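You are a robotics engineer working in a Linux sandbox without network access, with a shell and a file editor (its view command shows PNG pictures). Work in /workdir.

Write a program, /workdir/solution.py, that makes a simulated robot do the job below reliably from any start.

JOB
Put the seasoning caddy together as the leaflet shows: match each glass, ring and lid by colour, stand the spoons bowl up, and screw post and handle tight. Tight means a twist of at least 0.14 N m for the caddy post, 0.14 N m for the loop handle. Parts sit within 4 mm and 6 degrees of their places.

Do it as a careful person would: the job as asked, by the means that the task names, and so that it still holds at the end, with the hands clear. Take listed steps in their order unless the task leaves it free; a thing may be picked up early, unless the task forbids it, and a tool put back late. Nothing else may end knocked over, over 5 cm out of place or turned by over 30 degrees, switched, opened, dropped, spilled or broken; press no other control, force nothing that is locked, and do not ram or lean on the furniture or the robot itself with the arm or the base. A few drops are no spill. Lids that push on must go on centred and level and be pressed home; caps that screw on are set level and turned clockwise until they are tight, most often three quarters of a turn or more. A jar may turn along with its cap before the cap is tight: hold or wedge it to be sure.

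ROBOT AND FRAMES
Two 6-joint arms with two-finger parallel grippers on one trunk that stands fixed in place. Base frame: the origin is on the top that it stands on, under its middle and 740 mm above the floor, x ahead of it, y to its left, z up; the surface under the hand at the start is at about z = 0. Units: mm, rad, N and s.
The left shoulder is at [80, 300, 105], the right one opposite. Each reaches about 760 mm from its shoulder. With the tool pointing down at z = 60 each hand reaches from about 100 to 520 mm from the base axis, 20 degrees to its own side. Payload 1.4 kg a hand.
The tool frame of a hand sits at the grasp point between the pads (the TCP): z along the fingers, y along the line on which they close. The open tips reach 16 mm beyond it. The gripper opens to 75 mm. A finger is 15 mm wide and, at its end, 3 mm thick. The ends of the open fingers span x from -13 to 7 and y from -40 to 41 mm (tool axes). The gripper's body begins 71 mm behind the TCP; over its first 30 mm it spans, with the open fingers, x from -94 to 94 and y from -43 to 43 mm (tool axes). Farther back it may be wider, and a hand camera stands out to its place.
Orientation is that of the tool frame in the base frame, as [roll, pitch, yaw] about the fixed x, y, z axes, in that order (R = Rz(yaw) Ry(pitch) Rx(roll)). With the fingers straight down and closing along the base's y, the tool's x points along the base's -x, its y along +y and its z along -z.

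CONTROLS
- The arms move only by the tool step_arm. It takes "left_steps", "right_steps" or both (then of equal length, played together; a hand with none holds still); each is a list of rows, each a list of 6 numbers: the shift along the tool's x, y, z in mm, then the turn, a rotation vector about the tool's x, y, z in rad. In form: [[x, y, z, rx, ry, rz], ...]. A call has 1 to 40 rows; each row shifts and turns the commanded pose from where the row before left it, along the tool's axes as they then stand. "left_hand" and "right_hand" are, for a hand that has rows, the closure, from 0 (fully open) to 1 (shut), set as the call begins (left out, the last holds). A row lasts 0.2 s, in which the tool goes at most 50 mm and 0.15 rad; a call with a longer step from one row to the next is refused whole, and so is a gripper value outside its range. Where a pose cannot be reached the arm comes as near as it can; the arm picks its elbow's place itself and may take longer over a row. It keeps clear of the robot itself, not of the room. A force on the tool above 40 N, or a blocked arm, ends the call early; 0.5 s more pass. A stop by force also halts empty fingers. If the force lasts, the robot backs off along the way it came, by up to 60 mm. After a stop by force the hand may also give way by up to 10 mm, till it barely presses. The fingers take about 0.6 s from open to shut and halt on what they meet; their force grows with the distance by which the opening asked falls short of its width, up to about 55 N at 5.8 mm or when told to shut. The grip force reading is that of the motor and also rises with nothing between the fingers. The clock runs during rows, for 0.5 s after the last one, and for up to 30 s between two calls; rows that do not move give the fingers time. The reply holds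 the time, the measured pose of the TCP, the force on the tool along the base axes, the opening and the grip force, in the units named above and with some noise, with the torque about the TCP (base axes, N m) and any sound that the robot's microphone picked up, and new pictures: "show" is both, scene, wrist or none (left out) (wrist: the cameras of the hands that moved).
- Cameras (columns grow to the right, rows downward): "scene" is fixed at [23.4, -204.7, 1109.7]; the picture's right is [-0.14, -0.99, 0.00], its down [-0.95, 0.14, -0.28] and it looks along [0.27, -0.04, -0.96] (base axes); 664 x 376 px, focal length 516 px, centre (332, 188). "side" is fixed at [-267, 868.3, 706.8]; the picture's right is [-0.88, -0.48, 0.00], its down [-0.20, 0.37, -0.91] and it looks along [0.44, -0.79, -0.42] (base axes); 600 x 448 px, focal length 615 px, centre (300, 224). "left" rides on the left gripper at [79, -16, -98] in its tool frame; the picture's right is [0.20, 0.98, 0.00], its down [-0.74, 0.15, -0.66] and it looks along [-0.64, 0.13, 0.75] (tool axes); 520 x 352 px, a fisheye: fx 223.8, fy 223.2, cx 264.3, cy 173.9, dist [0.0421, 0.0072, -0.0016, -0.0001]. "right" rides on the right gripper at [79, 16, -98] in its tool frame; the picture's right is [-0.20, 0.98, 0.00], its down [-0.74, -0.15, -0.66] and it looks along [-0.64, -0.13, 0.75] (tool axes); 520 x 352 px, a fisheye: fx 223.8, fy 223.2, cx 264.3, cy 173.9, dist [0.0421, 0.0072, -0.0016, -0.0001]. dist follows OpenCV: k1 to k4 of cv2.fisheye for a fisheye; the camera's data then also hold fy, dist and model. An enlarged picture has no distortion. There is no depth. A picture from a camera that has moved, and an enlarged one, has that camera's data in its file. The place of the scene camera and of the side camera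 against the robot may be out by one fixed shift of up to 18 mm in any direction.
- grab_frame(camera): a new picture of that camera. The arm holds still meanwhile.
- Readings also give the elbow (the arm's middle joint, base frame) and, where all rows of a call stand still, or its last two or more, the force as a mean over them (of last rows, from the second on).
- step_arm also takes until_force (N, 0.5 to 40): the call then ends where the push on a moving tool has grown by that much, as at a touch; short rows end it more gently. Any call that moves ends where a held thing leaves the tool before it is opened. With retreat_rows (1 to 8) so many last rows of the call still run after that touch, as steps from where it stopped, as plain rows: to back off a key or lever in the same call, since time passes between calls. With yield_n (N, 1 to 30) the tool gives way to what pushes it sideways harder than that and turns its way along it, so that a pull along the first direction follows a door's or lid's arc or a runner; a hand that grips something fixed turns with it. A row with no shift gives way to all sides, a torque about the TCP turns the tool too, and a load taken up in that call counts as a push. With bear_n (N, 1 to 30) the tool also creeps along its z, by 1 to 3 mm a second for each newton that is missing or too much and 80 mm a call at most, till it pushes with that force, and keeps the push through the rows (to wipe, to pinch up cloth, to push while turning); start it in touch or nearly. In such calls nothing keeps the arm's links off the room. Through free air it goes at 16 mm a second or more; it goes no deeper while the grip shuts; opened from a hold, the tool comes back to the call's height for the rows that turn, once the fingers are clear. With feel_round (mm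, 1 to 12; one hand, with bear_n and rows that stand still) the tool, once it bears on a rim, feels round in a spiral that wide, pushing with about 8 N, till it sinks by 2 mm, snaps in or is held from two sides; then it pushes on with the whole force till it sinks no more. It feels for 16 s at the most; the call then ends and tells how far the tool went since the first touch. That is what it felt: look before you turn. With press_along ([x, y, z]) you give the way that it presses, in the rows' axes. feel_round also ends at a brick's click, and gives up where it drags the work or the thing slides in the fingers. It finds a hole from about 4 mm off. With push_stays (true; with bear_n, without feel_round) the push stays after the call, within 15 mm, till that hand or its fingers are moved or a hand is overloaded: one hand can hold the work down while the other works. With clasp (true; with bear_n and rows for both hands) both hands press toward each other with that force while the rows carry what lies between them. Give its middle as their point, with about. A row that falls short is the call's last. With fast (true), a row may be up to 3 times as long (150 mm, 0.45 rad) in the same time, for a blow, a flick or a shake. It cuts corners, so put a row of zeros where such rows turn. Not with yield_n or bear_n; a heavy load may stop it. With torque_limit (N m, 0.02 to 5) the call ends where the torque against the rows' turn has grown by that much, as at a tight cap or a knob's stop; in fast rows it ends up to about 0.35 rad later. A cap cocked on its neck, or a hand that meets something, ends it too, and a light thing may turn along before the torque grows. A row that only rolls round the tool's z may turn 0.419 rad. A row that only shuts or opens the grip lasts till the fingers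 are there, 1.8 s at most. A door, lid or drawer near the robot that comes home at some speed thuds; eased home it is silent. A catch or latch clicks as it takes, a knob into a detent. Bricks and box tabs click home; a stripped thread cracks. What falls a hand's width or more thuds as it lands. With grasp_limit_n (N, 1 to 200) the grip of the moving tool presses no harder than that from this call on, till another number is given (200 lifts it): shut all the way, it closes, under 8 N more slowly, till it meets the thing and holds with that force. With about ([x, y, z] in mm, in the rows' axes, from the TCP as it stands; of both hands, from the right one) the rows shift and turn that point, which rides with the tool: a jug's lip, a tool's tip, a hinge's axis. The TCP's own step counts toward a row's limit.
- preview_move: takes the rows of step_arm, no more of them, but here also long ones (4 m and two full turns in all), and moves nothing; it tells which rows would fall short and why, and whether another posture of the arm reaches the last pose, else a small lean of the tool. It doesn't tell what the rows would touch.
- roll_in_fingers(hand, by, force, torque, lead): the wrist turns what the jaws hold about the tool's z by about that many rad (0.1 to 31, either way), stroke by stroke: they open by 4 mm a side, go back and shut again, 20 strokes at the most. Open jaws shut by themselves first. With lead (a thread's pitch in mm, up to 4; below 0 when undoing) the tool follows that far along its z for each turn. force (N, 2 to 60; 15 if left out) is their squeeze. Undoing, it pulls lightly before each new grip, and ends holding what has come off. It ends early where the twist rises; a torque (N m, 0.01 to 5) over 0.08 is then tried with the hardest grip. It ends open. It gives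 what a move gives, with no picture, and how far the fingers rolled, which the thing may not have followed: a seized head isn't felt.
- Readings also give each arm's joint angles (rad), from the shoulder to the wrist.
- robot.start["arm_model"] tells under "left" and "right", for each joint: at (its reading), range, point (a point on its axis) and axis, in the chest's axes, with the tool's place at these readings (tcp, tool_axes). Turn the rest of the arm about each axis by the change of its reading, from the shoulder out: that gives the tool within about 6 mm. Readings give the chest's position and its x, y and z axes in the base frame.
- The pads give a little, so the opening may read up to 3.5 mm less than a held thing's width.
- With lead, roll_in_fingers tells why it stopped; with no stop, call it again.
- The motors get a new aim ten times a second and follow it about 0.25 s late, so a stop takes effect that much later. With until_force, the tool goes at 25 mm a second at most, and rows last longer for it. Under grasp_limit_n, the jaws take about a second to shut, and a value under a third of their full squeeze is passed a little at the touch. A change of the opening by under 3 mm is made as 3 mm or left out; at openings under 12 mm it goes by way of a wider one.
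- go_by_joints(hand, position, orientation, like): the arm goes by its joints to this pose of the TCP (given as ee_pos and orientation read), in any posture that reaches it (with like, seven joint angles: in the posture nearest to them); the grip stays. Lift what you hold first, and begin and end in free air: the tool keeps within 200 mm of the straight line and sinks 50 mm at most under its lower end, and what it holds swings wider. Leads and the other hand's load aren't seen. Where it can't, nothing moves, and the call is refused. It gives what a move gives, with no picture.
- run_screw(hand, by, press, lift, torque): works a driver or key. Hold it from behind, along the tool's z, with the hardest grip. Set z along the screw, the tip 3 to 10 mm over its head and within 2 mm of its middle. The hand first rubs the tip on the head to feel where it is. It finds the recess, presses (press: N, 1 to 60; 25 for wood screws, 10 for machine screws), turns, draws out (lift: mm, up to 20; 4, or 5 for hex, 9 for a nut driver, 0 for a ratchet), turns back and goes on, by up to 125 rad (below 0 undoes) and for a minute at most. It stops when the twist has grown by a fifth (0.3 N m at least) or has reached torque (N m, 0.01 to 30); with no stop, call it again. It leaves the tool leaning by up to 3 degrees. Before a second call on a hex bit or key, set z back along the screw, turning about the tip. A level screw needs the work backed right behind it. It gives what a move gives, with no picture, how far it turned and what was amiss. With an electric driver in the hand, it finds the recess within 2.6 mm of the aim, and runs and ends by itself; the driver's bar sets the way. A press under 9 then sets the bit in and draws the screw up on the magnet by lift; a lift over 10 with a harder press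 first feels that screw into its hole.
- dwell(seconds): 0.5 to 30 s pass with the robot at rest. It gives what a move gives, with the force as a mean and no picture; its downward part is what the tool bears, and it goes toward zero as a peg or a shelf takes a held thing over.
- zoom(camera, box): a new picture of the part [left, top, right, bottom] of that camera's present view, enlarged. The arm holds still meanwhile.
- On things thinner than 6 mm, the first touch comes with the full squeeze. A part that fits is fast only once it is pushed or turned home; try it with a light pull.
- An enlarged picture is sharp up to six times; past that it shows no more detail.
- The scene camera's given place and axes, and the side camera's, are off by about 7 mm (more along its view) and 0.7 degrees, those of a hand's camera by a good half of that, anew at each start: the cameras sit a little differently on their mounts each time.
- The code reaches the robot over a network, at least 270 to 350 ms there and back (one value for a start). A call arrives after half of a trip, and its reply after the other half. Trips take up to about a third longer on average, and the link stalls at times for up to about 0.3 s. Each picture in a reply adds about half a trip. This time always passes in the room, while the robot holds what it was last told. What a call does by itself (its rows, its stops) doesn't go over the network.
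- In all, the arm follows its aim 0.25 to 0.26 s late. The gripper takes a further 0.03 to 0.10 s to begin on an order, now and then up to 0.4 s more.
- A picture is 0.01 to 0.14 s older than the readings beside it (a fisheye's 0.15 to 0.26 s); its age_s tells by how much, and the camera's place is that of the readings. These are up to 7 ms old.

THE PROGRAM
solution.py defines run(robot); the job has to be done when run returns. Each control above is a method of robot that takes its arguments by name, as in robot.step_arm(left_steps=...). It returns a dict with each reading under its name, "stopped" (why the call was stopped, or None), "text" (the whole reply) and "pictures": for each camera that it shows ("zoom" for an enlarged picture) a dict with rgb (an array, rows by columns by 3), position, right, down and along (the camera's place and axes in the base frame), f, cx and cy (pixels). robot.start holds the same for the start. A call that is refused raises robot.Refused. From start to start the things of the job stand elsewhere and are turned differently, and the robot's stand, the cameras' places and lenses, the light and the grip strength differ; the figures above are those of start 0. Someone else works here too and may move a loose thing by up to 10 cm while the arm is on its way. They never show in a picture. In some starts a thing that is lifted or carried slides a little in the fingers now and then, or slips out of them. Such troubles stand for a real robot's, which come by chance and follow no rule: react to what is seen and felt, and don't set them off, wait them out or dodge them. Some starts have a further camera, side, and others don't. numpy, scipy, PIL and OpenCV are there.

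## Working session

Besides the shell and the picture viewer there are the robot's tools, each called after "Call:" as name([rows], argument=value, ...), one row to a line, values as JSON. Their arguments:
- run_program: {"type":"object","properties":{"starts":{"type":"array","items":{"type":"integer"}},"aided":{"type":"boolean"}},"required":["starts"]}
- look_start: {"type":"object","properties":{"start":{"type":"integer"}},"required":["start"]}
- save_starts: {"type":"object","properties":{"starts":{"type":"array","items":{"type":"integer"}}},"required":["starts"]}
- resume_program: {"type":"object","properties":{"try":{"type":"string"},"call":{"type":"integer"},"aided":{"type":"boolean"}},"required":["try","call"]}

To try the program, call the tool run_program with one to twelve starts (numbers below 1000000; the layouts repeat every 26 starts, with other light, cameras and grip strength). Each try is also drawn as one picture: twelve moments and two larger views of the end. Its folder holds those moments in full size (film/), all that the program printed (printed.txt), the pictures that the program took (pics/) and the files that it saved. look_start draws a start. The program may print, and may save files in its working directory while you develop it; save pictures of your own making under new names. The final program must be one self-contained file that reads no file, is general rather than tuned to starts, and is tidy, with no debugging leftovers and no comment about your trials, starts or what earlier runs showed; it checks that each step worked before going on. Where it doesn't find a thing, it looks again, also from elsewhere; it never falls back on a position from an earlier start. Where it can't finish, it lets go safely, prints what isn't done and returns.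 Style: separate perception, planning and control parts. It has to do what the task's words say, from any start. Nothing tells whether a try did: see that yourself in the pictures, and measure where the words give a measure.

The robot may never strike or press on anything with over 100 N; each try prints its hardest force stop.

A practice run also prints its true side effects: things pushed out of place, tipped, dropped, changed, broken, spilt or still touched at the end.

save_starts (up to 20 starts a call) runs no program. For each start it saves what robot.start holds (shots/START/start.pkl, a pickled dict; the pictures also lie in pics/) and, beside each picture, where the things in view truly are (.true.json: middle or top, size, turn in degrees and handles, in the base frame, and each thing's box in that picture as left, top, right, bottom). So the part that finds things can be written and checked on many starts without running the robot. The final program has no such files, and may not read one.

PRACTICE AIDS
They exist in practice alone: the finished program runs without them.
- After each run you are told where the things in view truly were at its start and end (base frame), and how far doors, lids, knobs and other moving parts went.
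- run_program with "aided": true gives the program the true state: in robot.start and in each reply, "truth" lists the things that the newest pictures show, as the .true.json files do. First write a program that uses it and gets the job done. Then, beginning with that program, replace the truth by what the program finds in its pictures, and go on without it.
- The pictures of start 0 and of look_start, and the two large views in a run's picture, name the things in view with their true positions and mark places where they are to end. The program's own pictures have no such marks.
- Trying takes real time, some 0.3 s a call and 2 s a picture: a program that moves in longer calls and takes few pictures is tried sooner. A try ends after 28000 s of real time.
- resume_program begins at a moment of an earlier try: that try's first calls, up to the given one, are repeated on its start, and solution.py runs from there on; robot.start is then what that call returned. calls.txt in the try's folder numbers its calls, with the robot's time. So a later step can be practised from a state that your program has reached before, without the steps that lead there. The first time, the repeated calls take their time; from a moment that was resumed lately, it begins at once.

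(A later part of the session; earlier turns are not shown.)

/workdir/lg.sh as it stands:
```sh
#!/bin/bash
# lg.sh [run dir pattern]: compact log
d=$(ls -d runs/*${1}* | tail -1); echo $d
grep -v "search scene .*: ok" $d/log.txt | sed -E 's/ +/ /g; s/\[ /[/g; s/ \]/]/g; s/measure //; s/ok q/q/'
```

Call:
run_program(starts=[0,1,4,8], aided=true)

```text
start 0: the program ran to its end; ended at 871 s after 392 calls; force stops 0; side effects: none; picture: runs/019_start0/film.png
truly, at the start (base frame, mm): caddy foot middle [305.0, -187.0, 40.0], turned -81.0 degrees; chilli flakes glass middle [455.0, -298.0, 38.0], turned -88.0 degrees; red lid middle [505.0, -460.0, 15.0], turned -60.0 degrees; seasoning spoon middle [267.0, -598.0, 63.0], turned -95.0 degrees; sugar glass middle [331.0, -341.0, 38.0], turned -76.0 degrees; white lid middle [386.0, -477.0, 15.0], turned -60.0 degrees; seasoning spoon middle [324.0, -624.0, 63.0], turned -111.0 degrees; fish sauce glass middle [144.0, -87.0, 38.0], turned -96.0 degrees; yellow lid middle [114.0, 22.0, 15.0], turned -107.0 degrees; seasoning spoon middle [381.0, -644.0, 63.0], turned -111.0 degrees; vinegar glass middle [228.0, -355.0, 38.0], turned -103.0 degrees; green lid middle [296.0, -481.0, 15.0], turned -80.0 degrees; seasoning spoon middle [437.0, -665.0, 63.0], turned -110.0 degrees; ring frame middle [405.0, 66.0, 26.0], turned -92.0 degrees; caddy post middle [419.0, 220.0, 44.0], turned -85.0 degrees; loop handle middle [513.0, 229.0, 51.0], turned -85.0 degrees
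truly, at the end (base frame, mm): caddy foot middle [295.0, -176.0, 40.0], turned -89.0 degrees; chilli flakes glass middle [336.0, -148.0, 54.0], turned -12.0 degrees; red lid middle [505.0, -460.0, 15.0], turned -60.0 degrees; seasoning spoon middle [267.0, -598.0, 63.0], turned -95.0 degrees; sugar glass middle [321.0, -215.0, 54.0], turned -99.0 degrees; white lid middle [321.0, -215.0, 100.0], turned -76.0 degrees; seasoning spoon middle [324.0, -624.0, 63.0], turned -111.0 degrees; fish sauce glass middle [260.0, -203.0, 54.0], turned -145.0 degrees; yellow lid middle [259.0, -203.0, 100.0], turned -167.0 degrees; seasoning spoon middle [381.0, -644.0, 63.0], turned -111.0 degrees; vinegar glass middle [269.0, -138.0, 54.0], turned -17.0 degrees; green lid middle [296.0, -481.0, 15.0], turned -80.0 degrees; seasoning spoon middle [437.0, -665.0, 63.0], turned -110.0 degrees; ring frame middle [296.0, -175.0, 42.0], turned -100.0 degrees; caddy post middle [295.0, -176.0, 100.0], turned -151.0 degrees; loop handle middle [510.0, 229.0, 51.0], turned -85.0 degrees

start 1: the program ran to its end; ended at 625 s after 288 calls; force stops 0; side effects: none; picture: runs/019_start1/film.png
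truly, at the start (base frame, mm): caddy foot middle [256.0, -143.0, 40.0], turned -59.0 degrees; chilli flakes glass middle [396.0, -353.0, 38.0], turned -106.0 degrees; red lid middle [412.0, -450.0, 15.0], turned -78.0 degrees; seasoning spoon middle [283.0, -539.0, 63.0], turned -89.0 degrees; sugar glass middle [293.0, -324.0, 38.0], turned -79.0 degrees; white lid middle [286.0, -423.0, 15.0], turned -79.0 degrees; seasoning spoon middle [343.0, -538.0, 63.0], turned -89.0 degrees; fish sauce glass middle [121.0, 46.0, 38.0], turned -123.0 degrees; yellow lid middle [141.0, 183.0, 15.0], turned -93.0 degrees; seasoning spoon middle [403.0, -537.0, 63.0], turned -89.0 degrees; vinegar glass middle [185.0, -329.0, 38.0], turned -129.0 degrees; green lid middle [82.0, -435.0, 15.0], turned -122.0 degrees; seasoning spoon middle [463.0, -537.0, 63.0], turned -89.0 degrees; ring frame middle [351.0, 100.0, 26.0], turned -89.0 degrees; caddy post middle [305.0, 272.0, 44.0], turned -74.0 degrees; loop handle middle [397.0, 298.0, 51.0], turned -74.0 degrees
truly, at the end (base frame, mm): caddy foot middle [254.0, -156.0, 40.0], turned -69.0 degrees; chilli flakes glass middle [291.0, -127.0, 54.0], turned -56.0 degrees; red lid middle [412.0, -450.0, 15.0], turned -78.0 degrees; seasoning spoon middle [283.0, -539.0, 63.0], turned -89.0 degrees; sugar glass middle [283.0, -194.0, 54.0], turned -98.0 degrees; white lid middle [284.0, -194.0, 100.0], turned -30.0 degrees; seasoning spoon middle [343.0, -538.0, 63.0], turned -89.0 degrees; fish sauce glass middle [216.0, -184.0, 54.0], turned -143.0 degrees; yellow lid middle [216.0, -185.0, 100.0], turned -113.0 degrees; seasoning spoon middle [403.0, -537.0, 63.0], turned -89.0 degrees; vinegar glass middle [224.0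, -120.0, 54.0], turned 31.0 degrees; green lid middle [82.0, -435.0, 15.0], turned -122.0 degrees; seasoning spoon middle [463.0, -537.0, 63.0], turned -89.0 degrees; ring frame middle [253.0, -157.0, 42.0], turned -98.0 degrees; caddy post middle [254.0, -156.0, 100.0], turned -159.0 degrees; loop handle middle [395.0, 298.0, 51.0], turned -74.0 degrees

start 4: the program ran to its end; ended at 927 s after 440 calls; force stops 0; side effects: none; picture: runs/019_start4/film.png
truly, at the start (base frame, mm): caddy foot middle [348.0, -126.0, 40.0], turned -78.0 degrees; chilli flakes glass middle [468.0, -279.0, 38.0], turned -78.0 degrees; red lid middle [477.0, -364.0, 15.0], turned -88.0 degrees; seasoning spoon middle [191.0, -547.0, 63.0], turned -69.0 degrees; sugar glass middle [348.0, -281.0, 38.0], turned -81.0 degrees; white lid middle [384.0, -397.0, 15.0], turned -95.0 degrees; seasoning spoon middle [247.0, -525.0, 63.0], turned -69.0 degrees; fish sauce glass middle [148.0, 48.0, 38.0], turned -52.0 degrees; yellow lid middle [237.0, 217.0, 15.0], turned -99.0 degrees; seasoning spoon middle [303.0, -503.0, 63.0], turned -69.0 degrees; vinegar glass middle [235.0, -288.0, 38.0], turned -76.0 degrees; green lid middle [253.0, -386.0, 15.0], turned -104.0 degrees; seasoning spoon middle [359.0, -482.0, 63.0], turned -69.0 degrees; ring frame middle [401.0, 85.0, 26.0], turned -95.0 degrees; caddy post middle [354.0, 328.0, 44.0], turned -112.0 degrees; loop handle middle [442.0, 292.0, 51.0], turned -112.0 degrees
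truly, at the end (base frame, mm): caddy foot middle [338.0, -122.0, 40.0], turned -86.0 degrees; chilli flakes glass middle [377.0, -96.0, 54.0], turned -47.0 degrees; red lid middle [378.0, -95.0, 100.0], turned -59.0 degrees; seasoning spoon middle [191.0, -547.0, 63.0], turned -69.0 degrees; sugar glass middle [364.0, -163.0, 54.0], turned -115.0 degrees; white lid middle [364.0, -162.0, 100.0], turned -54.0 degrees; seasoning spoon middle [247.0, -525.0, 63.0], turned -69.0 degrees; fish sauce glass middle [301.0, -147.0, 54.0], turned -103.0 degrees; yellow lid middle [300.0, -146.0, 100.0], turned -116.0 degrees; seasoning spoon middle [303.0, -503.0, 63.0], turned -69.0 degrees; vinegar glass middle [311.0, -81.0, 54.0], turned 46.0 degrees; green lid middle [311.0, -81.0, 100.0], turned -42.0 degrees; seasoning spoon middle [359.0, -482.0, 63.0], turned -69.0 degrees; ring frame middle [338.0, -122.0, 42.0], turned -102.0 degrees; caddy post middle [338.0, -122.0, 100.0], turned 166.0 degrees; loop handle middle [440.0, 292.0, 51.0], turned -112.0 degrees

start 8: the program ran to its end; ended at 1338 s after 573 calls; force stops 0; side effects: none; picture: runs/019_start8/film.png
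truly, at the start (base frame, mm): caddy foot middle [364.0, -128.0, 40.0], turned -76.0 degrees; chilli flakes glass middle [402.0, -293.0, 38.0], turned -87.0 degrees; red lid middle [447.0, -387.0, 15.0], turned -101.0 degrees; seasoning spoon middle [249.0, -496.0, 63.0], turned -108.0 degrees; sugar glass middle [329.0, -300.0, 38.0], turned -90.0 degrees; white lid middle [360.0, -403.0, 15.0], turned -100.0 degrees; seasoning spoon middle [306.0, -514.0, 63.0], turned -108.0 degrees; fish sauce glass middle [169.0, 39.0, 38.0], turned -52.0 degrees; yellow lid middle [200.0, 192.0, 15.0], turned -89.0 degrees; seasoning spoon middle [363.0, -533.0, 63.0], turned -108.0 degrees; vinegar glass middle [166.0, -219.0, 38.0], turned -87.0 degrees; green lid middle [183.0, -331.0, 15.0], turned -84.0 degrees; seasoning spoon middle [420.0, -552.0, 63.0], turned -108.0 degrees; ring frame middle [376.0, 115.0, 26.0], turned -93.0 degrees; caddy post middle [381.0, 304.0, 44.0], turned -105.0 degrees; loop handle middle [472.0, 279.0, 51.0], turned -105.0 degrees
truly, at the end (base frame, mm): caddy foot middle [334.0, -103.0, 40.0], turned -106.0 degrees; chilli flakes glass middle [380.0, -94.0, 54.0], turned -77.0 degrees; red lid middle [379.0, -94.0, 100.0], turned -50.0 degrees; seasoning spoon middle [387.0, -138.0, 78.0], turned 21.0 degrees; sugar glass middle [344.0, -149.0, 54.0], turned -138.0 degrees; white lid middle [344.0, -150.0, 100.0], turned -48.0 degrees; seasoning spoon middle [370.0, -50.0, 78.0], turned 77.0 degrees; fish sauce glass middle [291.0, -112.0, 54.0], turned -102.0 degrees; yellow lid middle [290.0, -112.0, 100.0], turned -130.0 degrees; seasoning spoon middle [300.0, -156.0, 78.0], turned 83.0 degrees; vinegar glass middle [324.0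, -58.0, 54.0], turned -77.0 degrees; green lid middle [324.0, -57.0, 100.0], turned -113.0 degrees; seasoning spoon middle [281.0, -67.0, 78.0], turned 2.0 degrees; ring frame middle [335.0, -103.0, 42.0], turned -124.0 degrees; caddy post middle [334.0, -103.0, 100.0], turned 157.0 degrees; loop handle middle [334.0, -103.0, 159.0], turned -139.0 degrees
```

```bash
cd /workdir; for s in 0 1 4 8; do ./lg.sh 019_start$s | grep -E "^runs|Trouble|checkpoint|Error|File|heard|left the tool|: NO" | cut -c1-200; done
```

```text
runs/019_start0
== checkpoint 0 ring frame at call 9, clock 13.3, real 39
 [15] TEXT stopped in row 1 (right hand): the held thing left the tool; the commanded pose is now the measured one
== checkpoint 1 post at call 28, clock 63.7, real 110
== checkpoint screw at call 61, clock 142.7, real 243
== checkpoint 2 yellow glass at call 121, clock 309.8, real 526
== checkpoint 3 white glass at call 140, clock 347.5, real 590
== checkpoint 4 green glass at call 159, clock 383.7, real 653
== checkpoint 5 red glass at call 212, clock 508.3, real 873
Trouble: the right arm was stopped: out of reach.
== checkpoint 6 yellow lid at call 244, clock 581.8, real 1007
== checkpoint 7 white lid at call 265, clock 626.0, real 1084
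Trouble: the left arm was stopped: out of reach.
Trouble: the left arm was stopped: out of reach.
 [392] right white lid: NO q 0.31 0.43 d [-17.7 -9.9 1.5] [-5.5 1.6 -20.5] m5 slant 4.7 T[321 -215 100] y-76 t0 err[5. 3.2 4.9]
Trouble: the white lid is not seen where it should be.
 File "solution.py", line 2219, in run
 checkpoint(f'{k} {step.part.name}');job.perform(step);step.done=True
 File "solution.py", line 2106, in perform
 raise Trouble(f"the {step.part.name} could not be fitted")
<run_path>.Trouble: the white lid could not be fitted
runs/019_start1
== checkpoint 0 ring frame at call 11, clock 14.4, real 43
== checkpoint 1 post at call 30, clock 69.3, real 123
== checkpoint screw at call 52, clock 124.1, real 213
== checkpoint 2 yellow glass at call 112, clock 292.3, real 504
== checkpoint 3 white glass at call 134, clock 336.5, real 585
== checkpoint 4 green glass at call 153, clock 373.3, real 647
== checkpoint 5 red glass at call 180, clock 436.0, real 773
== checkpoint 6 yellow lid at call 203, clock 485.8, real 859
== checkpoint 7 white lid at call 223, clock 529.1, real 940
== checkpoint 8 green lid at call 243, clock 570.7, real 1018
Trouble: no hand can bring the green lid to its place.
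Trouble: no hand can bring the green lid to its place.
Trouble: no hand can bring the green lid to its place.
Trouble: no hand can bring the green lid to its place.
Trouble: no hand can bring the green lid to its place.
Trouble: no hand can bring the green lid to its place.
Trouble: no hand can bring the green lid to its place.
 File "solution.py", line 2219, in run
 checkpoint(f'{k} {step.part.name}');job.perform(step);step.done=True
 File "solution.py", line 2106, in perform
 raise Trouble(f"the {step.part.name} could not be fitted")
<run_path>.Trouble: the green lid could not be fitted
runs/019_start4
== checkpoint 0 ring frame at call 9, clock 14.4, real 39
== checkpoint 1 post at call 29, clock 68.1, real 112
== checkpoint screw at call 59, clock 141.2, real 233
== checkpoint 2 yellow glass at call 119, clock 309.6, real 522
== checkpoint 3 white glass at call 140, clock 351.6, real 593
== checkpoint 4 green glass at call 162, clock 395.3, real 667
== checkpoint 5 red glass at call 191, clock 460.4, real 787
 [210] right foot: NO q 0.00 0.00 d [-0. -0. -0.] [0. -0. -0.] m0 slant 0.3 T[338 -122 40] y-86 t0 err[1.5 0.4 -0.]
== checkpoint 6 yellow lid at call 214, clock 510.8, real 870
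== checkpoint 7 white lid at call 256, clock 595.3, real 1034
== checkpoint 8 green lid at call 283, clock 651.4, real 1134
== checkpoint 9 red lid at call 309, clock 708.1, real 1225
 [347] right ring frame: NO q 0.26 0.37 d [1.7 -6.3 -0.8] [-5.5 -0.6 10.3] m4 slant 6.1 T[338 -122 42] y-102 t0 err[-4.4 1.3 -0.]
 [350] right ring frame: NO q 0.28 0.28 d [5.5 -2.4 1.6] [0.6 2.9 9.9] m2 slant 6.5 T[338 -122 42] y-102 t0 err[-4.6 1.6 -0.6]
 [353] right ring frame: NO q 0.19 0.27 d [6.8 -7.6 0.6] [-5.1 -1.7 12.8] m5 slant 6.4 T[338 -122 42] y-102 t0 err[-3.5 1. -0.5]
 [356] right ring frame: NO q 0.18 0.16 d [3.8 2.3 2.7] [-2. -1.6 1.5] m10 slant 7.1 T[338 -122 42] y-102 t0 err[-0.3 0.4 -0.6]
 [359] right ring frame: NO q 0.24 0.23 d [4.4 -4. 1.] [-1.3 0.4 9.9] m6 slant 7.4 T[338 -122 42] y-102 t0 err[0. -0.9 -0.6]
 [361] right ring frame: NO q 0.27 0.28 d [8.2 -6.1 1.1] [-1.9 -6.6 9.4] m7 slant 7.7 T[338 -122 42] y-102 t0 err[1.5 -1.2 -0.7]
 [365] right ring frame: NO q 0.18 0.24 d [3.3 -3.2 -1.] [-4.4 3.6 9.9] m2 slant 5.9 T[338 -122 42] y-102 t0 err[-0.3 -2.3 0.7]
 [367] right red lid: NO q 0.00 0.32 d [-2.1 -5.4 -2.7] [-4. 4.4 -5.] m2 slant 1.3 T[378 -95 100] y-59 t0 err[8.3 3.6 -3.5]
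Trouble: the red lid is not seen where it should be.
 [376] search scene red lid: NO q 0.00 0.00 0.00 c [0.07 0.09 0.04] d [-0. -0. -0.] [-0. -0. -0.] m0 slant 1.2 T[378 -95 100] y-59 t0 err[11. 0.5 -3.6]
 [383] search scene red lid: NO q 0.00 0.00 0.00 c [0.07 0.09 0.04] d [-0. -0. -0.] [-0. -0. -0.] m0 slant 1.2 T[378 -95 100] y-59 t0 err[11. 0.5 -3.6]
 [390] search scene red lid: NO q 0.00 0.00 0.00 c [0.07 0.04 0.09] d [-0. -0. -0.] [-0. -0. -0.] m0 slant 1.2 T[378 -95 100] y-59 t0 err[11. 0.5 -3.6]
 [392] search left red lid: NO q 0.28 0.00 0.07 0.50 c [0.03 0.24 0.09 0.03] d [-8.8 4.1 -0.9] [-0.1 -0. -0.] m5 slant 1.2 T[378 -95 100] y-59 t0 err[11. 0.5 -3.6]
 [397] search scene red lid: NO q 0.00 0.00 0.00 c [0.07 0.09 0.04] d [-0. -0. -0.] [-0. -0. -0.] m0 slant 1.2 T[378 -95 100] y-59 t0 err[11. 0.5 -3.6]
 [405] search scene red lid: NO q 0.00 0.00 0.00 c [0.07 0.09 0.03] d [-0. -0. -0.] [-0. -0. -0.] m0 slant 1.2 T[378 -95 100] y-59 t0 err[11. 0.5 -3.6]
 [412] search scene red lid: NO q 0.00 0.00 0.00 c [0.07 0.09 0.04] d [-0. -0. -0.] [-0. -0. -0.] m0 slant 1.2 T[378 -95 100] y-59 t0 err[11. 0.5 -3.6]
 [421] right red lid: NO q 0.00 0.00 d [-0. -0. -0.] [-0. 0. 0.] m0 slant 1.1 T[378 -95 100] y-59 t0 err[13.5 -4.2 -3.4]
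Trouble: the red lid is not seen where it should be.
Trouble: no hand can bring the red lid to its place.
 [435] scene red lid: NO q 0.00 0.00 d [-0. -0. -0.] [-0. 0. -0.] m0 slant 0.0 T[378 -95 100] y-59 t0 err[41.7 0. -85.5]
Trouble: no hand can bring the red lid to its place.
 [440] scene red lid: NO q 0.00 0.00 d [0. -0. 0.] [-0. 0. 0.] m0 slant 0.0 T[378 -95 100] y-59 t0 err[41.7 0. -85.5]
Trouble: no hand can bring the red lid to its place.
 File "solution.py", line 2219, in run
 checkpoint(f'{k} {step.part.name}');job.perform(step);step.done=True
 File "solution.py", line 2106, in perform
 raise Trouble(f"the {step.part.name} could not be fitted")
<run_path>.Trouble: the red lid could not be fitted
runs/019_start8
== checkpoint 0 ring frame at call 9, clock 14.4, real 36
== checkpoint 1 post at call 32, clock 76.6, real 135
Trouble: the left arm was stopped: out of reach.
== checkpoint screw at call 63, clock 144.2, real 238
== checkpoint 2 yellow glass at call 121, clock 304.7, real 520
== checkpoint 3 white glass at call 141, clock 345.6, real 588
== checkpoint 4 green glass at call 164, clock 392.6, real 670
== checkpoint 5 red glass at call 190, clock 456.1, real 778
== checkpoint 6 yellow lid at call 211, clock 507.3, real 855
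== checkpoint 7 white lid at call 239, clock 569.8, real 978
== checkpoint 8 green lid at call 262, clock 617.5, real 1060
== checkpoint 9 red lid at call 284, clock 664.5, real 1144
 [298] right ring frame: NO q 0.38 0.18 d [-0.1 -1.1 -0.2] [0.9 0.7 -0.6] m5 slant 0.7 T[335 -103 42] y-123 t0 err[4. -2.9 0.4]
 [300] right ring frame: NO q 0.39 0.31 d [0.3 -0.7 1.] [0.8 -0.2 -0.5] m4 slant 0.7 T[335 -103 42] y-123 t0 err[4.2 -3. 0.5]
== checkpoint 10 loop handle at call 304, clock 705.6, real 1206
Trouble: the left arm was stopped: out of reach.
== checkpoint screw at call 363, clock 838.1, real 1407
== checkpoint 11 spoon 1 at call 462, clock 1054.3, real 1860
== checkpoint 12 spoon 2 at call 484, clock 1107.7, real 1952
 [511] right spoon 2: NO q 0.00 0.00 d [0. 0. -0.] [0. 0. 0.] m0 slant 0.1 T[370 -50 78] y77 t0 err[5.4 -1.6 -1.2]
Trouble: the spoon 2 is not seen where it should be.
 [520] search scene spoon 2: NO q 0.00 0.25 0.15 0.10 c [0.2 0.1 0.02 0.] d [1.1 1.8 -0.6] [0.2 0. -1.3] m0 slant 0.1 T[370 -50 78] y77 t0 err[5.6 -2.7 -1.3]
== checkpoint 13 spoon 3 at call 522, clock 1204.8, real 2090
== checkpoint 14 spoon 4 at call 552, clock 1283.1, real 2218
== checkpoint end at call 573, clock 1337.6, real 2312
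```

View /workdir/runs/019_start8/film.png

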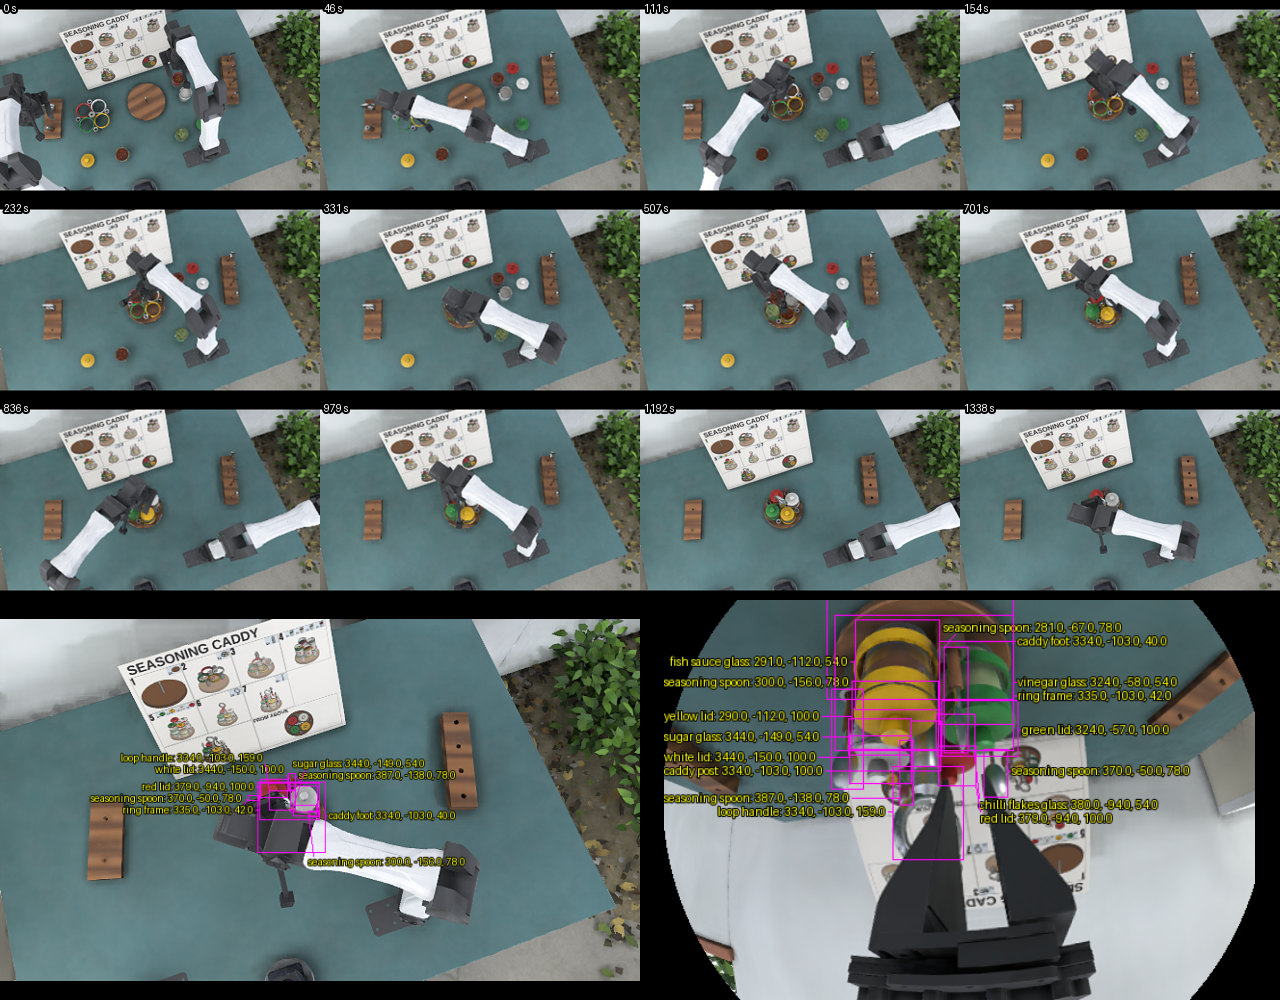

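```bash
cd /workdir && ./lg.sh 019_start8 | sed -n '/checkpoint 10 loop/,/checkpoint 11/p' | grep -vE "ring frame: q" | cut -c1-170 | head -150
```

```text
== checkpoint 10 loop handle at call 304, clock 705.6, real 1206
pick loop handle left Grip(height=43, width=58, direction=1.5707963267948966, penalty=0.0) 344 35 3.4
 [307] left stand: q 0.95 d [-1.3 0.8 -2.] [0.1 0.3 0.6] m3 slant 0.1 
 [307] left loop handle: q 0.86 d [-3. 1. 0.3] [-0.3 -0.4 0.4] m3 slant 0.3 T[470 279 51] y-105 t0 err[9.4 -4.6 -0.]
 [310] left stand: q 0.98 d [0.7 0.6 -0.9] [0. 0. 0.6] m2 slant 0.1 
 [310] left loop handle: q 0.86 d [-0.1 0.4 0.3] [-0.3 -0.1 0.4] m1 slant 0.5 T[470 279 51] y-105 t0 err[9.2 -4.3 0.1]
grip error [-0.36 -0.07 -0.21 -0.02 0.03 0.03]
width 58.5 42.5
 [315] left loop handle: q 0.69 d [-0.4 -0.9 -0.4] [-0.2 1. 1.1] m6 slant 2.6 T[469 281 92] y-105 t3 err[9.3 -6.8 0.3]
 [317] left post: q 0.85 d [-0.1 -0.7 0.3] [-0.6 0.1 -0.1] m1 slant 0.1 T[334 -103 100] y157 t0 err[4.9 -3.8 -0.6]
 [317] left loop handle: q 0.82 d [0.1 -0. -0.1] [-0.1 0.1 -0.] m0 slant 2.6 T[331 -105 189] y-150 t3 err[5. -2.7 -0.2]
offset [-4.13 0.41 30.4] slant 2.6 force [-2.3, 1.9, -2.6]
 [320] left post: q 0.86 d [-0.5 0.1 0.6] [-0.2 0.1 -0.1] m1 slant 0.2 T[334 -103 100] y157 t0 err[4.8 -3.6 -0.5]
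 [320] left loop handle: q 0.81 d [0.4 -1.1 0.2] [-1.3 0.3 -0.1] m3 slant 1.7 T[336 -105 171] y-150 t2 err[4.5 -3.4 -0.6]
offset [0.64 -1.13 11.92] slant 1.7 force [-0.3, -0.7, -0.4]
 [323] left post: q 0.82 d [-0.6 0.2 0.4] [-0.2 0.3 -0.1] m1 slant 0.2 T[334 -103 100] y157 t0 err[4.8 -3.4 -0.5]
 [323] left loop handle: q 0.78 d [0.6 -1.5 0.2] [-2. 0.3 -0.1] m4 slant 1.0 T[336 -104 173] y-150 t1 err[4.9 -3.5 -0.3]
offset [1.48 -0.94 14.21] slant 1.0 force [0.5, -0.8, -0.6]
 [326] left post: q 0.79 d [-0.5 -0.1 0.5] [-0.1 0.1 -0.] m0 slant 0.2 T[334 -103 100] y157 t0 err[4.8 -3.3 -0.4]
 [326] left loop handle: q 0.79 d [0.8 -1.7 -0.] [-2.1 0.3 0.] m4 slant 1.2 T[336 -104 176] y-150 t1 err[5. -3.8 -0.8]
offset [1.45 -1.1 16.59] slant 1.2 force [-0.1, 1.3, -0.8]
 [329] left post: q 0.90 d [-0.3 0.1 0.7] [-0.1 -0.2 0.] m1 slant 0.2 T[334 -103 100] y157 t0 err[4.7 -3.1 -0.4]
 [329] left loop handle: q 0.75 d [-0.5 -0.6 1.7] [-0.8 0.7 0.1] m12 slant 1.8 T[335 -105 171] y-150 t3 err[5.2 -3. -0.5]
offset [0.14 -1.69 11.95] slant 1.8 force [-0.1, -0.7, 0.0]
 [330] TEXT stopped in row 4 (left hand): the force on the tool changed by as much as was asked; the commanded pose now lies on the row's line, as far along as the tool g
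 [331] left post: q 0.86 d [0.3 0. 0.1] [0.1 -0.1 0.] m0 slant 0.2 T[334 -104 100] y157 t0 err[4.8 -2.1 -0.4]
 [331] left loop handle: q 0.79 d [1. -0.9 0.3] [-1.9 -0.4 0.2] m5 slant 0.3 T[334 -104 164] y-150 t0 err[5.4 -2.7 -1.1]
offset [0.6 -0.76 4.3] slant 0.3 force [-1.9, 2.6, -3.4]
pressed to 4.3
 [334] TEXT left hand out of reach, approached as far as the arm can: row 2 (row 2: joint 4 at its end (1 is at the shoulder); short by 8.0 mm and 0.017 rad)
Trouble: the left arm was stopped: out of reach.
 [343] scene foot: q 0.95 d [-0.1 -1.2 1.] [-0.8 1.7 0.1] m4 slant 0.3 T[334 -104 40] y-106 t0 err[4.5 -2.7 0.1]
 [343] scene spoon rack: q 0.98 d [1.2 -1.8 -4.7] [0.4 2.9 0.] m7 slant 0.1 
 [343] scene stand: q 0.88 d [-2.8 -0.2 -0.] [-0.8 -1. -0.1] m6 slant 0.1 
 [343] scene leaflet: q 0.83 d [-1.9 0.4 4.1] [0.6 -1.4 0.1] m3 slant 0.0 
pick loop handle left Grip(height=43, width=58, direction=1.5707963267948966, penalty=0.0) 300 40 4.3
 [345] left post: q 0.88 d [-0.8 0.5 0.2] [-0. 0.1 -0.] m0 slant 0.2 T[334 -104 100] y157 t0 err[4.9 -2.5 -0.4]
 [345] left loop handle: q 0.83 d [-1. 0.8 -1.] [-0.8 -0. -1.1] m2 slant 0.4 T[334 -104 164] y-150 t0 err[4.4 -1.7 1.1]
 [347] left post: q 0.88 d [0.1 0.3 1.1] [0.2 0. -0.] m1 slant 0.2 T[334 -104 100] y157 t0 err[4.9 -2.6 -0.4]
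 [347] left loop handle: q 0.85 d [0.5 -0.8 -1.] [-0.5 -0. 0.5] m2 slant 0.7 T[334 -104 164] y-150 t0 err[4.5 -2. 0.5]
grip error [1.95 0.36 4.45 0.01 0.02 0.]
width 58.4 42.1
 [351] left loop handle: q 0.71 d [0.8 -0.5 -0.2] [-2.1 -0.6 1.5] m4 slant 3.1 T[333 -101 213] y-150 t3 err[5.9 -3. -0.7]
 [353] left post: q 0.88 d [-0.2 -0.3 -0.] [-0.2 0.1 0.1] m0 slant 0.2 T[334 -104 100] y157 t0 err[4.9 -2.6 -0.4]
 [353] left loop handle: q 0.83 d [0.1 -0.1 0.] [-0.3 -0.1 0.] m0 slant 0.5 T[336 -102 198] y-140 t1 err[4.7 -3.3 -0.5]
offset [1.69 0.89 38.87] slant 0.5 force [-0.1, 1.1, -1.3]
 [356] left post: q 0.82 d [0.3 0.3 0.6] [-0.1 0.4 -0.1] m2 slant 0.2 T[334 -104 100] y157 t0 err[5. -2.6 -0.4]
 [356] left loop handle: q 0.81 d [0.1 -0. -0.] [-0. -0.1 0.1] m0 slant 0.8 T[334 -105 174] y-140 t1 err[5.1 -3.7 -0.5]
offset [-0.34 -1.72 14.86] slant 0.8 force [1.1, -1.6, 1.0]
 [358] left post: q 0.81 d [0.2 0. 0.2] [-0.2 0.2 0.] m0 slant 0.2 T[334 -104 100] y157 t0 err[5.1 -2.5 -0.3]
 [358] left loop handle: q 0.82 d [0.1 -0. 0.] [-0.1 -0. 0.1] m0 slant 0.7 T[334 -103 177] y-140 t1 err[5.6 -3.8 -0.6]
offset [0.1 0.02 17.78] slant 0.7 force [0.6, -1.2, 0.9]
 [359] TEXT stopped in row 8 (left hand): the force on the tool changed by as much as was asked; the commanded pose now lies on the row's line, as far along as the tool g
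 [360] left post: q 0.88 d [0.3 -0.2 0.2] [-0.1 -0.1 0.] m0 slant 0.2 T[334 -104 100] y157 t0 err[5.1 -2.4 -0.3]
 [360] left loop handle: q 0.81 d [-0. 0.2 0.1] [0.1 -0.1 0.1] m0 slant 0.5 T[334 -104 164] y-141 t0 err[6. -3. -1.]
offset [0.92 -0.84 4.29] slant 0.5 force [-1.6, 1.1, -1.5]
pressed to 4.3
 [363] left post: q 0.96 d [0.3 0.1 -0.] [0. 0. -0.] m0 slant 0.3 T[334 -104 100] y157 t0 err[5.1 -2.5 -0.3]
 [363] left loop handle: q 0.80 d [-0.5 0.1 0.5] [-0.3 0. -0.5] m0 slant 0.8 T[334 -104 164] y-141 t0 err[5.5 -2.4 -0.5]
offset [0.58 -0.28 4.8] slant 0.8 force [-1.0, 1.8, -2.0]
== checkpoint screw at call 363, clock 838.1, real 1407
swing right [15. 79.72 -10.28 34.72 30.]
 [366] right post: q 0.95 d [-0.4 1.1 0.3] [0.5 0.2 0.2] m2 slant 0.3 T[334 -104 100] y157 t0 err[5.1 -2.6 -0.2]
 [366] right loop handle: q 0.84 d [-1.2 -0.1 1.1] [1.1 -0. 0.4] m4 slant 0.2 T[334 -104 164] y-141 t0 err[5.6 -2.6 -0.5]
 [368] right post: q 0.92 d [-0.2 -0.6 0.2] [0.1 0.2 -0.1] m1 slant 0.3 T[334 -104 100] y157 t0 err[5.2 -2.6 -0.3]
 [368] right loop handle: q 0.87 d [-0.2 -0.3 0.1] [0.4 -0.3 0.2] m1 slant 0.1 T[334 -104 164] y-141 t0 err[5.7 -2.7 -0.6]
grip error [0.64 0.57 1.17 -0.02 0.03 -0.01]
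width 7.6 53.6
stroke turned 49 False torque [-0.02, 0.09, 0.06] force [-1.4, -1.1, -0.3]
 [375] right post: q 0.92 d [-0.3 0.1 -0.1] [0. -0.2 0.1] m0 slant 0.3 T[334 -104 100] y157 t0 err[4.8 -2.4 -0.3]
 [375] right loop handle: q 0.80 d [-0.4 0.5 0.] [-0.3 -0.2 -0.1] m0 slant 0.1 T[334 -104 164] y172 t0 err[5.1 -2.2 -0.9]
offset [0.23 -0.02 4.38] slant 0.1 force [-0.1, -0.6, -1.0]
width 58.2 53.7
stroke turned 91 False torque [0.7, -0.08, 0.05] force [-0.9, -3.4, 0.3]
 [380] right post: q 0.97 d [-0. -0. 0.2] [0.2 -0.2 -0.] m0 slant 0.3 T[334 -103 100] y157 t0 err[4.9 -3.3 -0.3]
 [380] right loop handle: q 0.88 d [-0. -0. 0.6] [0.8 -0. 0.3] m2 slant 0.3 T[334 -103 163] y81 t0 err[4.9 -3.2 -0.1]
offset [0.26 -0.06 4.25] slant 0.3 force [1.2, 1.2, 0.5]
width 8.1 54.0
stroke turned 90 False torque [0.07, -0.03, 0.03] force [-1.7, -1.0, 1.2]
 [385] right post: q 0.93 d [-0.2 -0.1 0.1] [0.1 -0. -0.] m0 slant 0.2 T[334 -103 100] y157 t0 err[4.6 -3.6 -0.3]
 [385] right loop handle: q 0.80 d [-0.3 0.3 0.3] [-0.1 -0.1 0.7] m0 slant 0.3 T[334 -103 163] y-8 t0 err[4.7 -3.4 -0.3]
offset [0.23 0.02 3.95] slant 0.3 force [-0.8, -0.3, -0.6]
width 58.2 54.0
stroke turned 91 False torque [0.6, -0.13, 0.05] force [0.1, -3.1, -0.7]
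 [390] right post: q 0.97 d [-0.3 0.1 0.] [0.1 -0.1 -0.] m0 slant 0.2 T[334 -103 100] y157 t0 err[4.2 -3.1 -0.3]
 [390] right loop handle: q 0.88 d [0.4 -0.1 -0.3] [-0.6 -0.1 0.1] m1 slant 0.5 T[334 -103 163] y-99 t0 err[4.2 -3. -0.6]
offset [0.27 -0.01 3.67] slant 0.5 force [-0.9, -2.0, -1.7]
width 7.9 54.2
stroke turned 90 False torque [0.04, -0.12, 0.03] force [-1.1, -1.5, 0.0]
 [395] right post: q 0.95 d [-0.1 0. 0.1] [0.3 -0.1 -0.] m0 slant 0.2 T[334 -103 100] y157 t0 err[4. -3.1 -0.3]
 [395] right loop handle: q 0.83 d [-0.2 0.2 0.1] [-0.1 0.1 0.7] m0 slant 0.4 T[334 -103 162] y172 t0 err[4. -2.8 0.]
offset [0.24 0.05 3.32] slant 0.4 force [0.4, -0.6, -0.1]
width 58.2 53.9
stroke turned 91 False torque [0.7, -0.07, 0.03] force [0.2, -3.2, -0.6]
 [400] right post: q 0.96 d [-0.1 -0. 0.1] [0.1 -0.1 -0.] m0 slant 0.2 T[334 -103 100] y157 t0 err[4.2 -3.3 -0.3]
 [400] right loop handle: q 0.88 d [0.3 -0.1 0.1] [0.4 0.1 0.2] m1 slant 0.6 T[334 -103 162] y81 t0 err[4.2 -3.2 -0.1]
offset [0.33 0.02 3.19] slant 0.6 force [-0.4, -0.1, -0.5]
width 7.9 54.0
stroke turned 90 False torque [0.16, -0.17, 0.06] force [-1.8, -2.3, 0.1]
 [405] right post: q 0.93 d [-0.3 0. -0.] [0. -0. 0.] m0 slant 0.2 T[334 -103 100] y157 t0 err[4. -3.1 -0.3]
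 [405] right loop handle: q 0.83 d [-0.2 0.1 0.2] [0.2 0.1 0.5] m0 slant 0.6 T[334 -103 162] y-8 t0 err[4. -2.8 -0.4]
offset [0.29 0.04 2.87] slant 0.6 force [-1.0, -1.2, -1.1]
width 58.2 53.6
stroke turned 90 False torque [0.04, -0.05, 0.08] force [-1.1, -2.3, 1.0]
 [410] right post: q 0.97 d [-0.2 0.1 0.1] [0.2 0. -0.1] m0 slant 0.2 T[334 -103 100] y157 t0 err[3.7 -2.9 -0.3]
 [410] right loop handle: q 0.87 d [0.4 -0.2 -0.3] [-0.3 -0.1 0.2] m1 slant 0.6 T[334 -103 162] y-99 t0 err[3.7 -2.9 -0.7]
offset [0.35 -0.03 2.6] slant 0.6 force [-0.8, 0.0, -0.1]
width 7.8 53.6
stroke turned 91 False torque [0.12, -0.16, 0.08] force [-0.5, -1.6, -0.2]
 [415] right post: q 0.91 d [-0. 0. 0.1] [0.2 0.1 -0.] m0 slant 0.2 T[334 -103 100] y157 t0 err[3.7 -3.1 -0.3]
 [415] right loop handle: q 0.82 d [-0.2 0.1 0.1] [-0.3 0.2 0.5] m0 slant 0.6 T[334 -103 161] y172 t0 err[3.8 -2.8 -0.1]
offset [0.33 -0.02 2.27] slant 0.6 force [-0.9, -1.0, 0.5]
width 58.2 54.3
stroke turned 90 False torque [0.51, -0.07, 0.05] force [0.1, -2.5, 0.1]
 [420] right post: q 0.93 d [-0.1 -0. 0.] [0.1 -0.1 -0.] m0 slant 0.2 T[334 -103 100] y157 t0 err[3.8 -2.9 -0.3]
 [420] right loop handle: q 0.92 d [0.4 -0.1 -0.1] [0.3 0.1 0.2] m0 slant 0.7 T[334 -103 161] y81 t0 err[3.8 -2.9 -0.3]
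offset [0.39 -0.04 2.02] slant 0.7 force [-0.2, -0.6, 0.1]
width 7.9 53.9
stroke turned 90 False torque [0.09, -0.13, 0.05] force [-1.2, -1.8, -0.1]
 [425] right post: q 0.97 d [-0.2 -0. 0.] [0.1 -0.1 -0.] m0 slant 0.2 T[334 -103 100] y157 t0 err[3.6 -3.2 -0.3]
 [425] right loop handle: q 0.79 d [-0.1 0.1 0.] [0. -0.2 0.5] m0 slant 0.7 T[334 -103 161] y-8 t0 err[3.7 -3. -0.6]
offset [0.39 0. 1.74] slant 0.7 force [-1.2, -0.6, 0.1]
width 58.2 54.0
stroke turned 91 False torque [0.44, -0.06, 0.04] force [-0.1, -3.2, 0.7]
 [430] right post: q 0.95 d [-0.2 0.1 -0.1] [0.1 -0.3 -0.] m0 slant 0.2 T[334 -103 100] y157 t0 err[3.5 -2.9 -0.3]
 [430] right loop handle: q 0.89 d [0.4 -0.2 -0.2] [-0.2 -0.1 -0.1] m0 slant 0.7 T[334 -103 160] y-99 t0 err[3.7 -2.9 0.2]
offset [0.44 -0.04 1.54] slant 0.7 force [-0.3, -1.1, -0.7]
width 7.7 54.2
stroke turned 90 False torque [0.11, -0.09, 0.02] force [-0.5, -0.8, -0.2]
 [435] right post: q 0.93 d [-0.2 -0. -0.] [0.2 -0.3 -0.] m1 slant 0.2 T[334 -103 100] y157 t0 err[3.5 -3.4 -0.3]
 [435] right loop handle: q 0.83 d [0. -0.1 0.1] [-0.2 0.1 0.3] m0 slant 0.7 T[334 -103 160] y172 t0 err[3.7 -3.3 0.]
offset [0.46 -0.08 1.35] slant 0.7 force [-0.3, -0.4, -0.3]
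width 58.2 54.0
stroke turned 91 False torque [0.55, -0.06, 0.04] force [-0.7, -3.6, 0.1]
 [440] right post: q 0.93 d [-0.4 0.1 -0.2] [0. -0.4 0.] m1 slant 0.2 T[334 -103 100] y157 t0 err[3.1 -3. -0.3]
 [440] right loop handle: q 0.91 d [0.5 -0.1 -0.4] [0.2 0.1 0.1] m1 slant 0.7 T[334 -103 160] y81 t0 err[3.4 -3. -0.2]
offset [0.52 -0.07 1.14] slant 0.7 force [-0.4, 0.2, -0.5]
width 8.0 53.9
stroke turned 90 False torque [-0.04, 0.09, 0.01] force [0.5, -0.9, 0.3]
 [445] right post: q 0.92 d [-0.5 0.2 -0.1] [0.2 -0.3 -0.] m1 slant 0.2 T[334 -103 100] y157 t0 err[3.1 -3. -0.4]
 [445] right loop handle: q 0.82 d [0. -0.1 0.1] [0.3 -0.2 0.2] m0 slant 0.7 T[334 -103 159] y-8 t0 err[3.3 -2.9 0.6]
offset [0.52 -0.12 1.01] slant 0.7 force [-0.7, 0.0, -0.9]
width 58.2 54.0
stroke turned 91 False torque [0.45, -0.03, 0.04] force [-0.8, -1.2, 0.3]
 [450] right post: q 0.89 d [-0.5 0.2 -0.3] [0.2 -0.5 0.] m2 slant 0.2 T[334 -103 100] y157 t0 err[2.7 -2.9 -0.4]
 [450] right loop handle: q 0.92 d [0.4 -0.2 -0.2] [-0.1 -0.1 0.2] m0 slant 0.8 T[334 -103 159] y-100 t0 err[2.9 -3. 0.5]
offset [0.59 -0.17 0.87] slant 0.8 force [-0.7, -0.4, -0.2]
width 7.9 53.9
 [453] TEXT stopped in row 6 (right hand): the torque grew by the amount asked; the commanded pose is now the measured one
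stroke turned 37 True torque [-0.07, -0.03, -0.09] force [-0.4, 0.4, 0.3]
```

```bash
cd /workdir && ./lg.sh 019_start8 | sed -n '/\[453\]/,/checkpoint 12/p' | cut -c1-170; echo; ./lg.sh 019_start8 | sed -n '/checkpoint screw at call 63/,/checkpoint 2/p' | grep -E "foot:|stroke|swing|TEXT" | sed -E 's/q .* slant/slant/' | cut -c1-150
```

```text
 [453] TEXT stopped in row 6 (right hand): the torque grew by the amount asked; the commanded pose is now the measured one
stroke turned 37 True torque [-0.07, -0.03, -0.09] force [-0.4, 0.4, 0.3]
 [455] right ring frame: q 0.80 d [1.1 0.4 0.5] [0.1 0.2 -0.1] m1 slant 0.3 T[335 -103 42] y-124 t0 err[3. -2.1 -0.6]
 [455] right post: q 0.90 d [-0.5 -0.6 -0.4] [0.3 0.2 -0.] m2 slant 0.2 T[334 -103 100] y157 t0 err[3. -3.4 -0.4]
 [455] right loop handle: q 0.81 d [-0.2 -0.3 0.2] [0.9 -0.3 0.9] m2 slant 0.5 T[334 -103 159] y-137 t0 err[3.5 -4. 0.3]
offset [0.61 -0.18 0.67] slant 0.5 force [0.6, 0.1, 0.5]
width 7.7 53.7
 [458] TEXT stopped in row 3 (right hand): the torque grew by the amount asked; the commanded pose is now the measured one
stroke turned 3 True torque [-0.05, 0.06, -0.06] force [-0.4, -0.5, -0.6]
 [460] right ring frame: q 0.81 d [0.4 0.4 0.4] [-0.1 0.2 -0.] m1 slant 0.2 T[335 -103 42] y-124 t0 err[3.3 -2.9 -0.5]
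 [460] right post: q 0.93 d [-0.7 -0.4 -0.2] [0.4 0.1 -0.] m1 slant 0.2 T[334 -103 100] y157 t0 err[3.1 -3.9 -0.3]
 [460] right loop handle: q 0.79 d [-0.2 -0. 0.2] [0.4 -0.2 0.4] m0 slant 0.4 T[334 -103 159] y-139 t0 err[3.5 -4.3 0.4]
offset [0.58 -0.14 0.73] slant 0.4 force [0.1, 0.9, -0.8]
== checkpoint 11 spoon 1 at call 462, clock 1054.3, real 1860
pick spoon 1 right Grip(height=62, width=8.7, direction=0.0, penalty=0.0) 250 15 10.7
 [464] right spoon rack: q 0.89 d [-0.7 -0.6 -0.2] [-0.1 0.3 0.9] m1 slant 0.1 
 [464] right spoon 1: q 0.84 d [-0.8 1.2 -0.] [-0.4 0. -0.6] m1 slant 0.3 T[249 -496 63] y-108 t0 err[-3.5 0.1 -0.4]
 [467] right spoon rack: q 0.93 d [-0.4 -1.1 -2.3] [-0. 0.5 0.1] m7 slant 0.1 
 [467] right spoon 1: q 0.84 d [-0.1 -1. -0.2] [0.2 0.3 -1.2] m1 slant 0.4 T[249 -496 63] y-108 t0 err[-3.4 -0.6 -0.4]
grip error [-0.33 1.55 -2.31 -0.01 -0. -0.01]
width 7.4 40.9
 [471] right spoon 1: q 0.71 d [-0.7 -1.8 -0.1] [0.1 1.9 1.] m1 slant 2.1 T[247 -495 104] y-108 t1 err[-3. -0. 0.6]
 [474] right ring frame: q 0.73 d [-0.4 1.3 0.7] [-0.1 0. 0.1] m1 slant 0.3 T[335 -103 42] y-124 t0 err[2.8 -2.9 -0.2]
 [474] right spoon 1: q 0.92 d [0.2 -0.1 -0.] [0.2 0.3 0.2] m0 slant 0.6 T[399 -149 136] y20 t1 err[3.6 -4.4 -0.8]
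offset [12.39 -12.07 59.17] slant 0.6 force [-1.0, -0.7, -1.7]
 [477] right ring frame: q 0.73 d [0.6 -1. 0.6] [-0.1 0. -0.2] m2 slant 0.2 T[335 -103 42] y-124 t0 err[3. -2.9 -0.2]
 [477] right spoon 1: q 0.89 d [0.2 0.2 0.1] [-0. 0.5 0.2] m0 slant 0.3 T[386 -136 116] y21 t2 err[3.7 -4.5 -1.]
offset [-1.54 1.22 38.95] slant 0.3 force [-1.5, -0.4, -0.3]
 [479] right ring frame: q 0.68 0.68 d [0.1 -0.3 0.] [-0.2 0.3 -0.1] m1 slant 0.3 T[335 -103 42] y-124 t0 err[3.1 -2.9 -0.3]
 [479] right spoon 1: q 0.88 d [0.2 0.1 -0.] [0. 0.2 -0.4] m0 slant 0.2 T[388 -137 119] y21 t2 err[3.3 -3.7 -1.2]
offset [0.16 0.97 41.82] slant 0.2 force [-1.6, -0.9, -1.1]
 [481] right ring frame: q 0.67 0.68 d [0.1 -0.5 0.1] [-0.3 0.6 -0.2] m0 slant 0.2 T[335 -103 42] y-124 t0 err[3.2 -3. -0.3]
 [481] right spoon 1: q 0.82 d [0.4 0.1 0.8] [-0. -0.1 0.1] m2 slant 0.5 T[389 -137 93] y21 t2 err[3.3 -3.8 -1.3]
offset [0.9 0.66 15.7] slant 0.5 force [1.1, 0.4, 0.6]
pressed to 15.7
 [484] right ring frame: q 0.77 d [-0.6 0.1 0.] [-0.3 0.1 0.1] m1 slant 0.2 T[335 -103 42] y-124 t0 err[3.3 -3. -0.3]
 [484] right spoon 1: q 0.82 d [0.2 1.1 -0.3] [-0.3 0.3 -0.9] m1 slant 0.5 T[387 -138 78] y21 t0 err[4.1 -3.6 -2.]
offset [0.01 0.91 -0.01] slant 0.5 force [-2.5, -1.2, -1.3]
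== checkpoint 12 spoon 2 at call 484, clock 1107.7, real 1952

swing right [0. 118.8 -61.2 28.8 25.]
 [65] right foot: slant 0.1 T[364 -128 40] y-76 t0 err[4.2 -2.5 0.]
 [67] right foot: slant 0.1 T[364 -128 40] y-76 t0 err[3.8 -2.7 0.]
stroke turned 179 False torque [0.18, -0.36, 0.07] force [0.5, -0.4, 2.2]
 [74] right foot: slant 0.1 T[364 -127 40] y-77 t0 err[2.6 -1.6 0.]
stroke turned 179 False torque [0.29, -0.32, 0.05] force [0.0, -0.2, 0.7]
 [79] right foot: slant 0.1 T[361 -125 40] y-79 t0 err[3.8 -2.1 0.]
stroke turned 179 False torque [0.34, -0.33, 0.02] force [-0.8, -2.0, 1.8]
 [84] right foot: slant 0.1 T[359 -124 40] y-81 t0 err[3.7 -1.4 0.]
stroke turned 179 False torque [0.35, -0.28, 0.05] force [0.4, -0.9, 2.1]
 [89] right foot: slant 0.1 T[354 -121 40] y-84 t0 err[4.9 -2.1 0.]
stroke turned 179 False torque [0.35, -0.25, 0.07] force [0.2, -1.3, 3.3]
 [94] right foot: slant 0.1 T[351 -119 40] y-87 t0 err[4.9 -2.6 0.]
stroke turned 179 False torque [0.25, -0.29, 0.05] force [-1.7, -1.0, 1.2]
 [99] right foot: slant 0.1 T[343 -116 40] y-93 t0 err[6.4 -3.6 0.1]
stroke turned 179 False torque [0.38, -0.27, 0.03] force [-1.9, -1.3, 1.6]
 [104] right foot: slant 0.1 T[340 -114 40] y-95 t0 err[5.6 -4.2 0.1]
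stroke turned 178 False torque [0.33, -0.34, 0.03] force [0.0, -0.7, 2.1]
 [109] right foot: slant 0.1 T[334 -110 40] y-101 t0 err[6.9 -5.4 0.1]
 [112] TEXT stopped in row 7 (right hand): the torque grew by the amount asked; the commanded pose is now the measured one
stroke turned 41 True torque [-0.02, -0.31, -0.02] force [-0.6, 0.9, 0.8]
 [114] right foot: slant 0.1 T[334 -104 40] y-107 t0 err[6.8 -6.9 0.1]
 [117] TEXT stopped in row 3 (right hand): the torque grew by the amount asked; the commanded pose is now the measured one
stroke turned 2 True torque [0.02, -0.29, -0.02] force [-0.5, 1.1, 2.4]
 [119] right foot: slant 0.1 T[334 -103 40] y-106 t0 err[6.8 -6.7 0.1]
```

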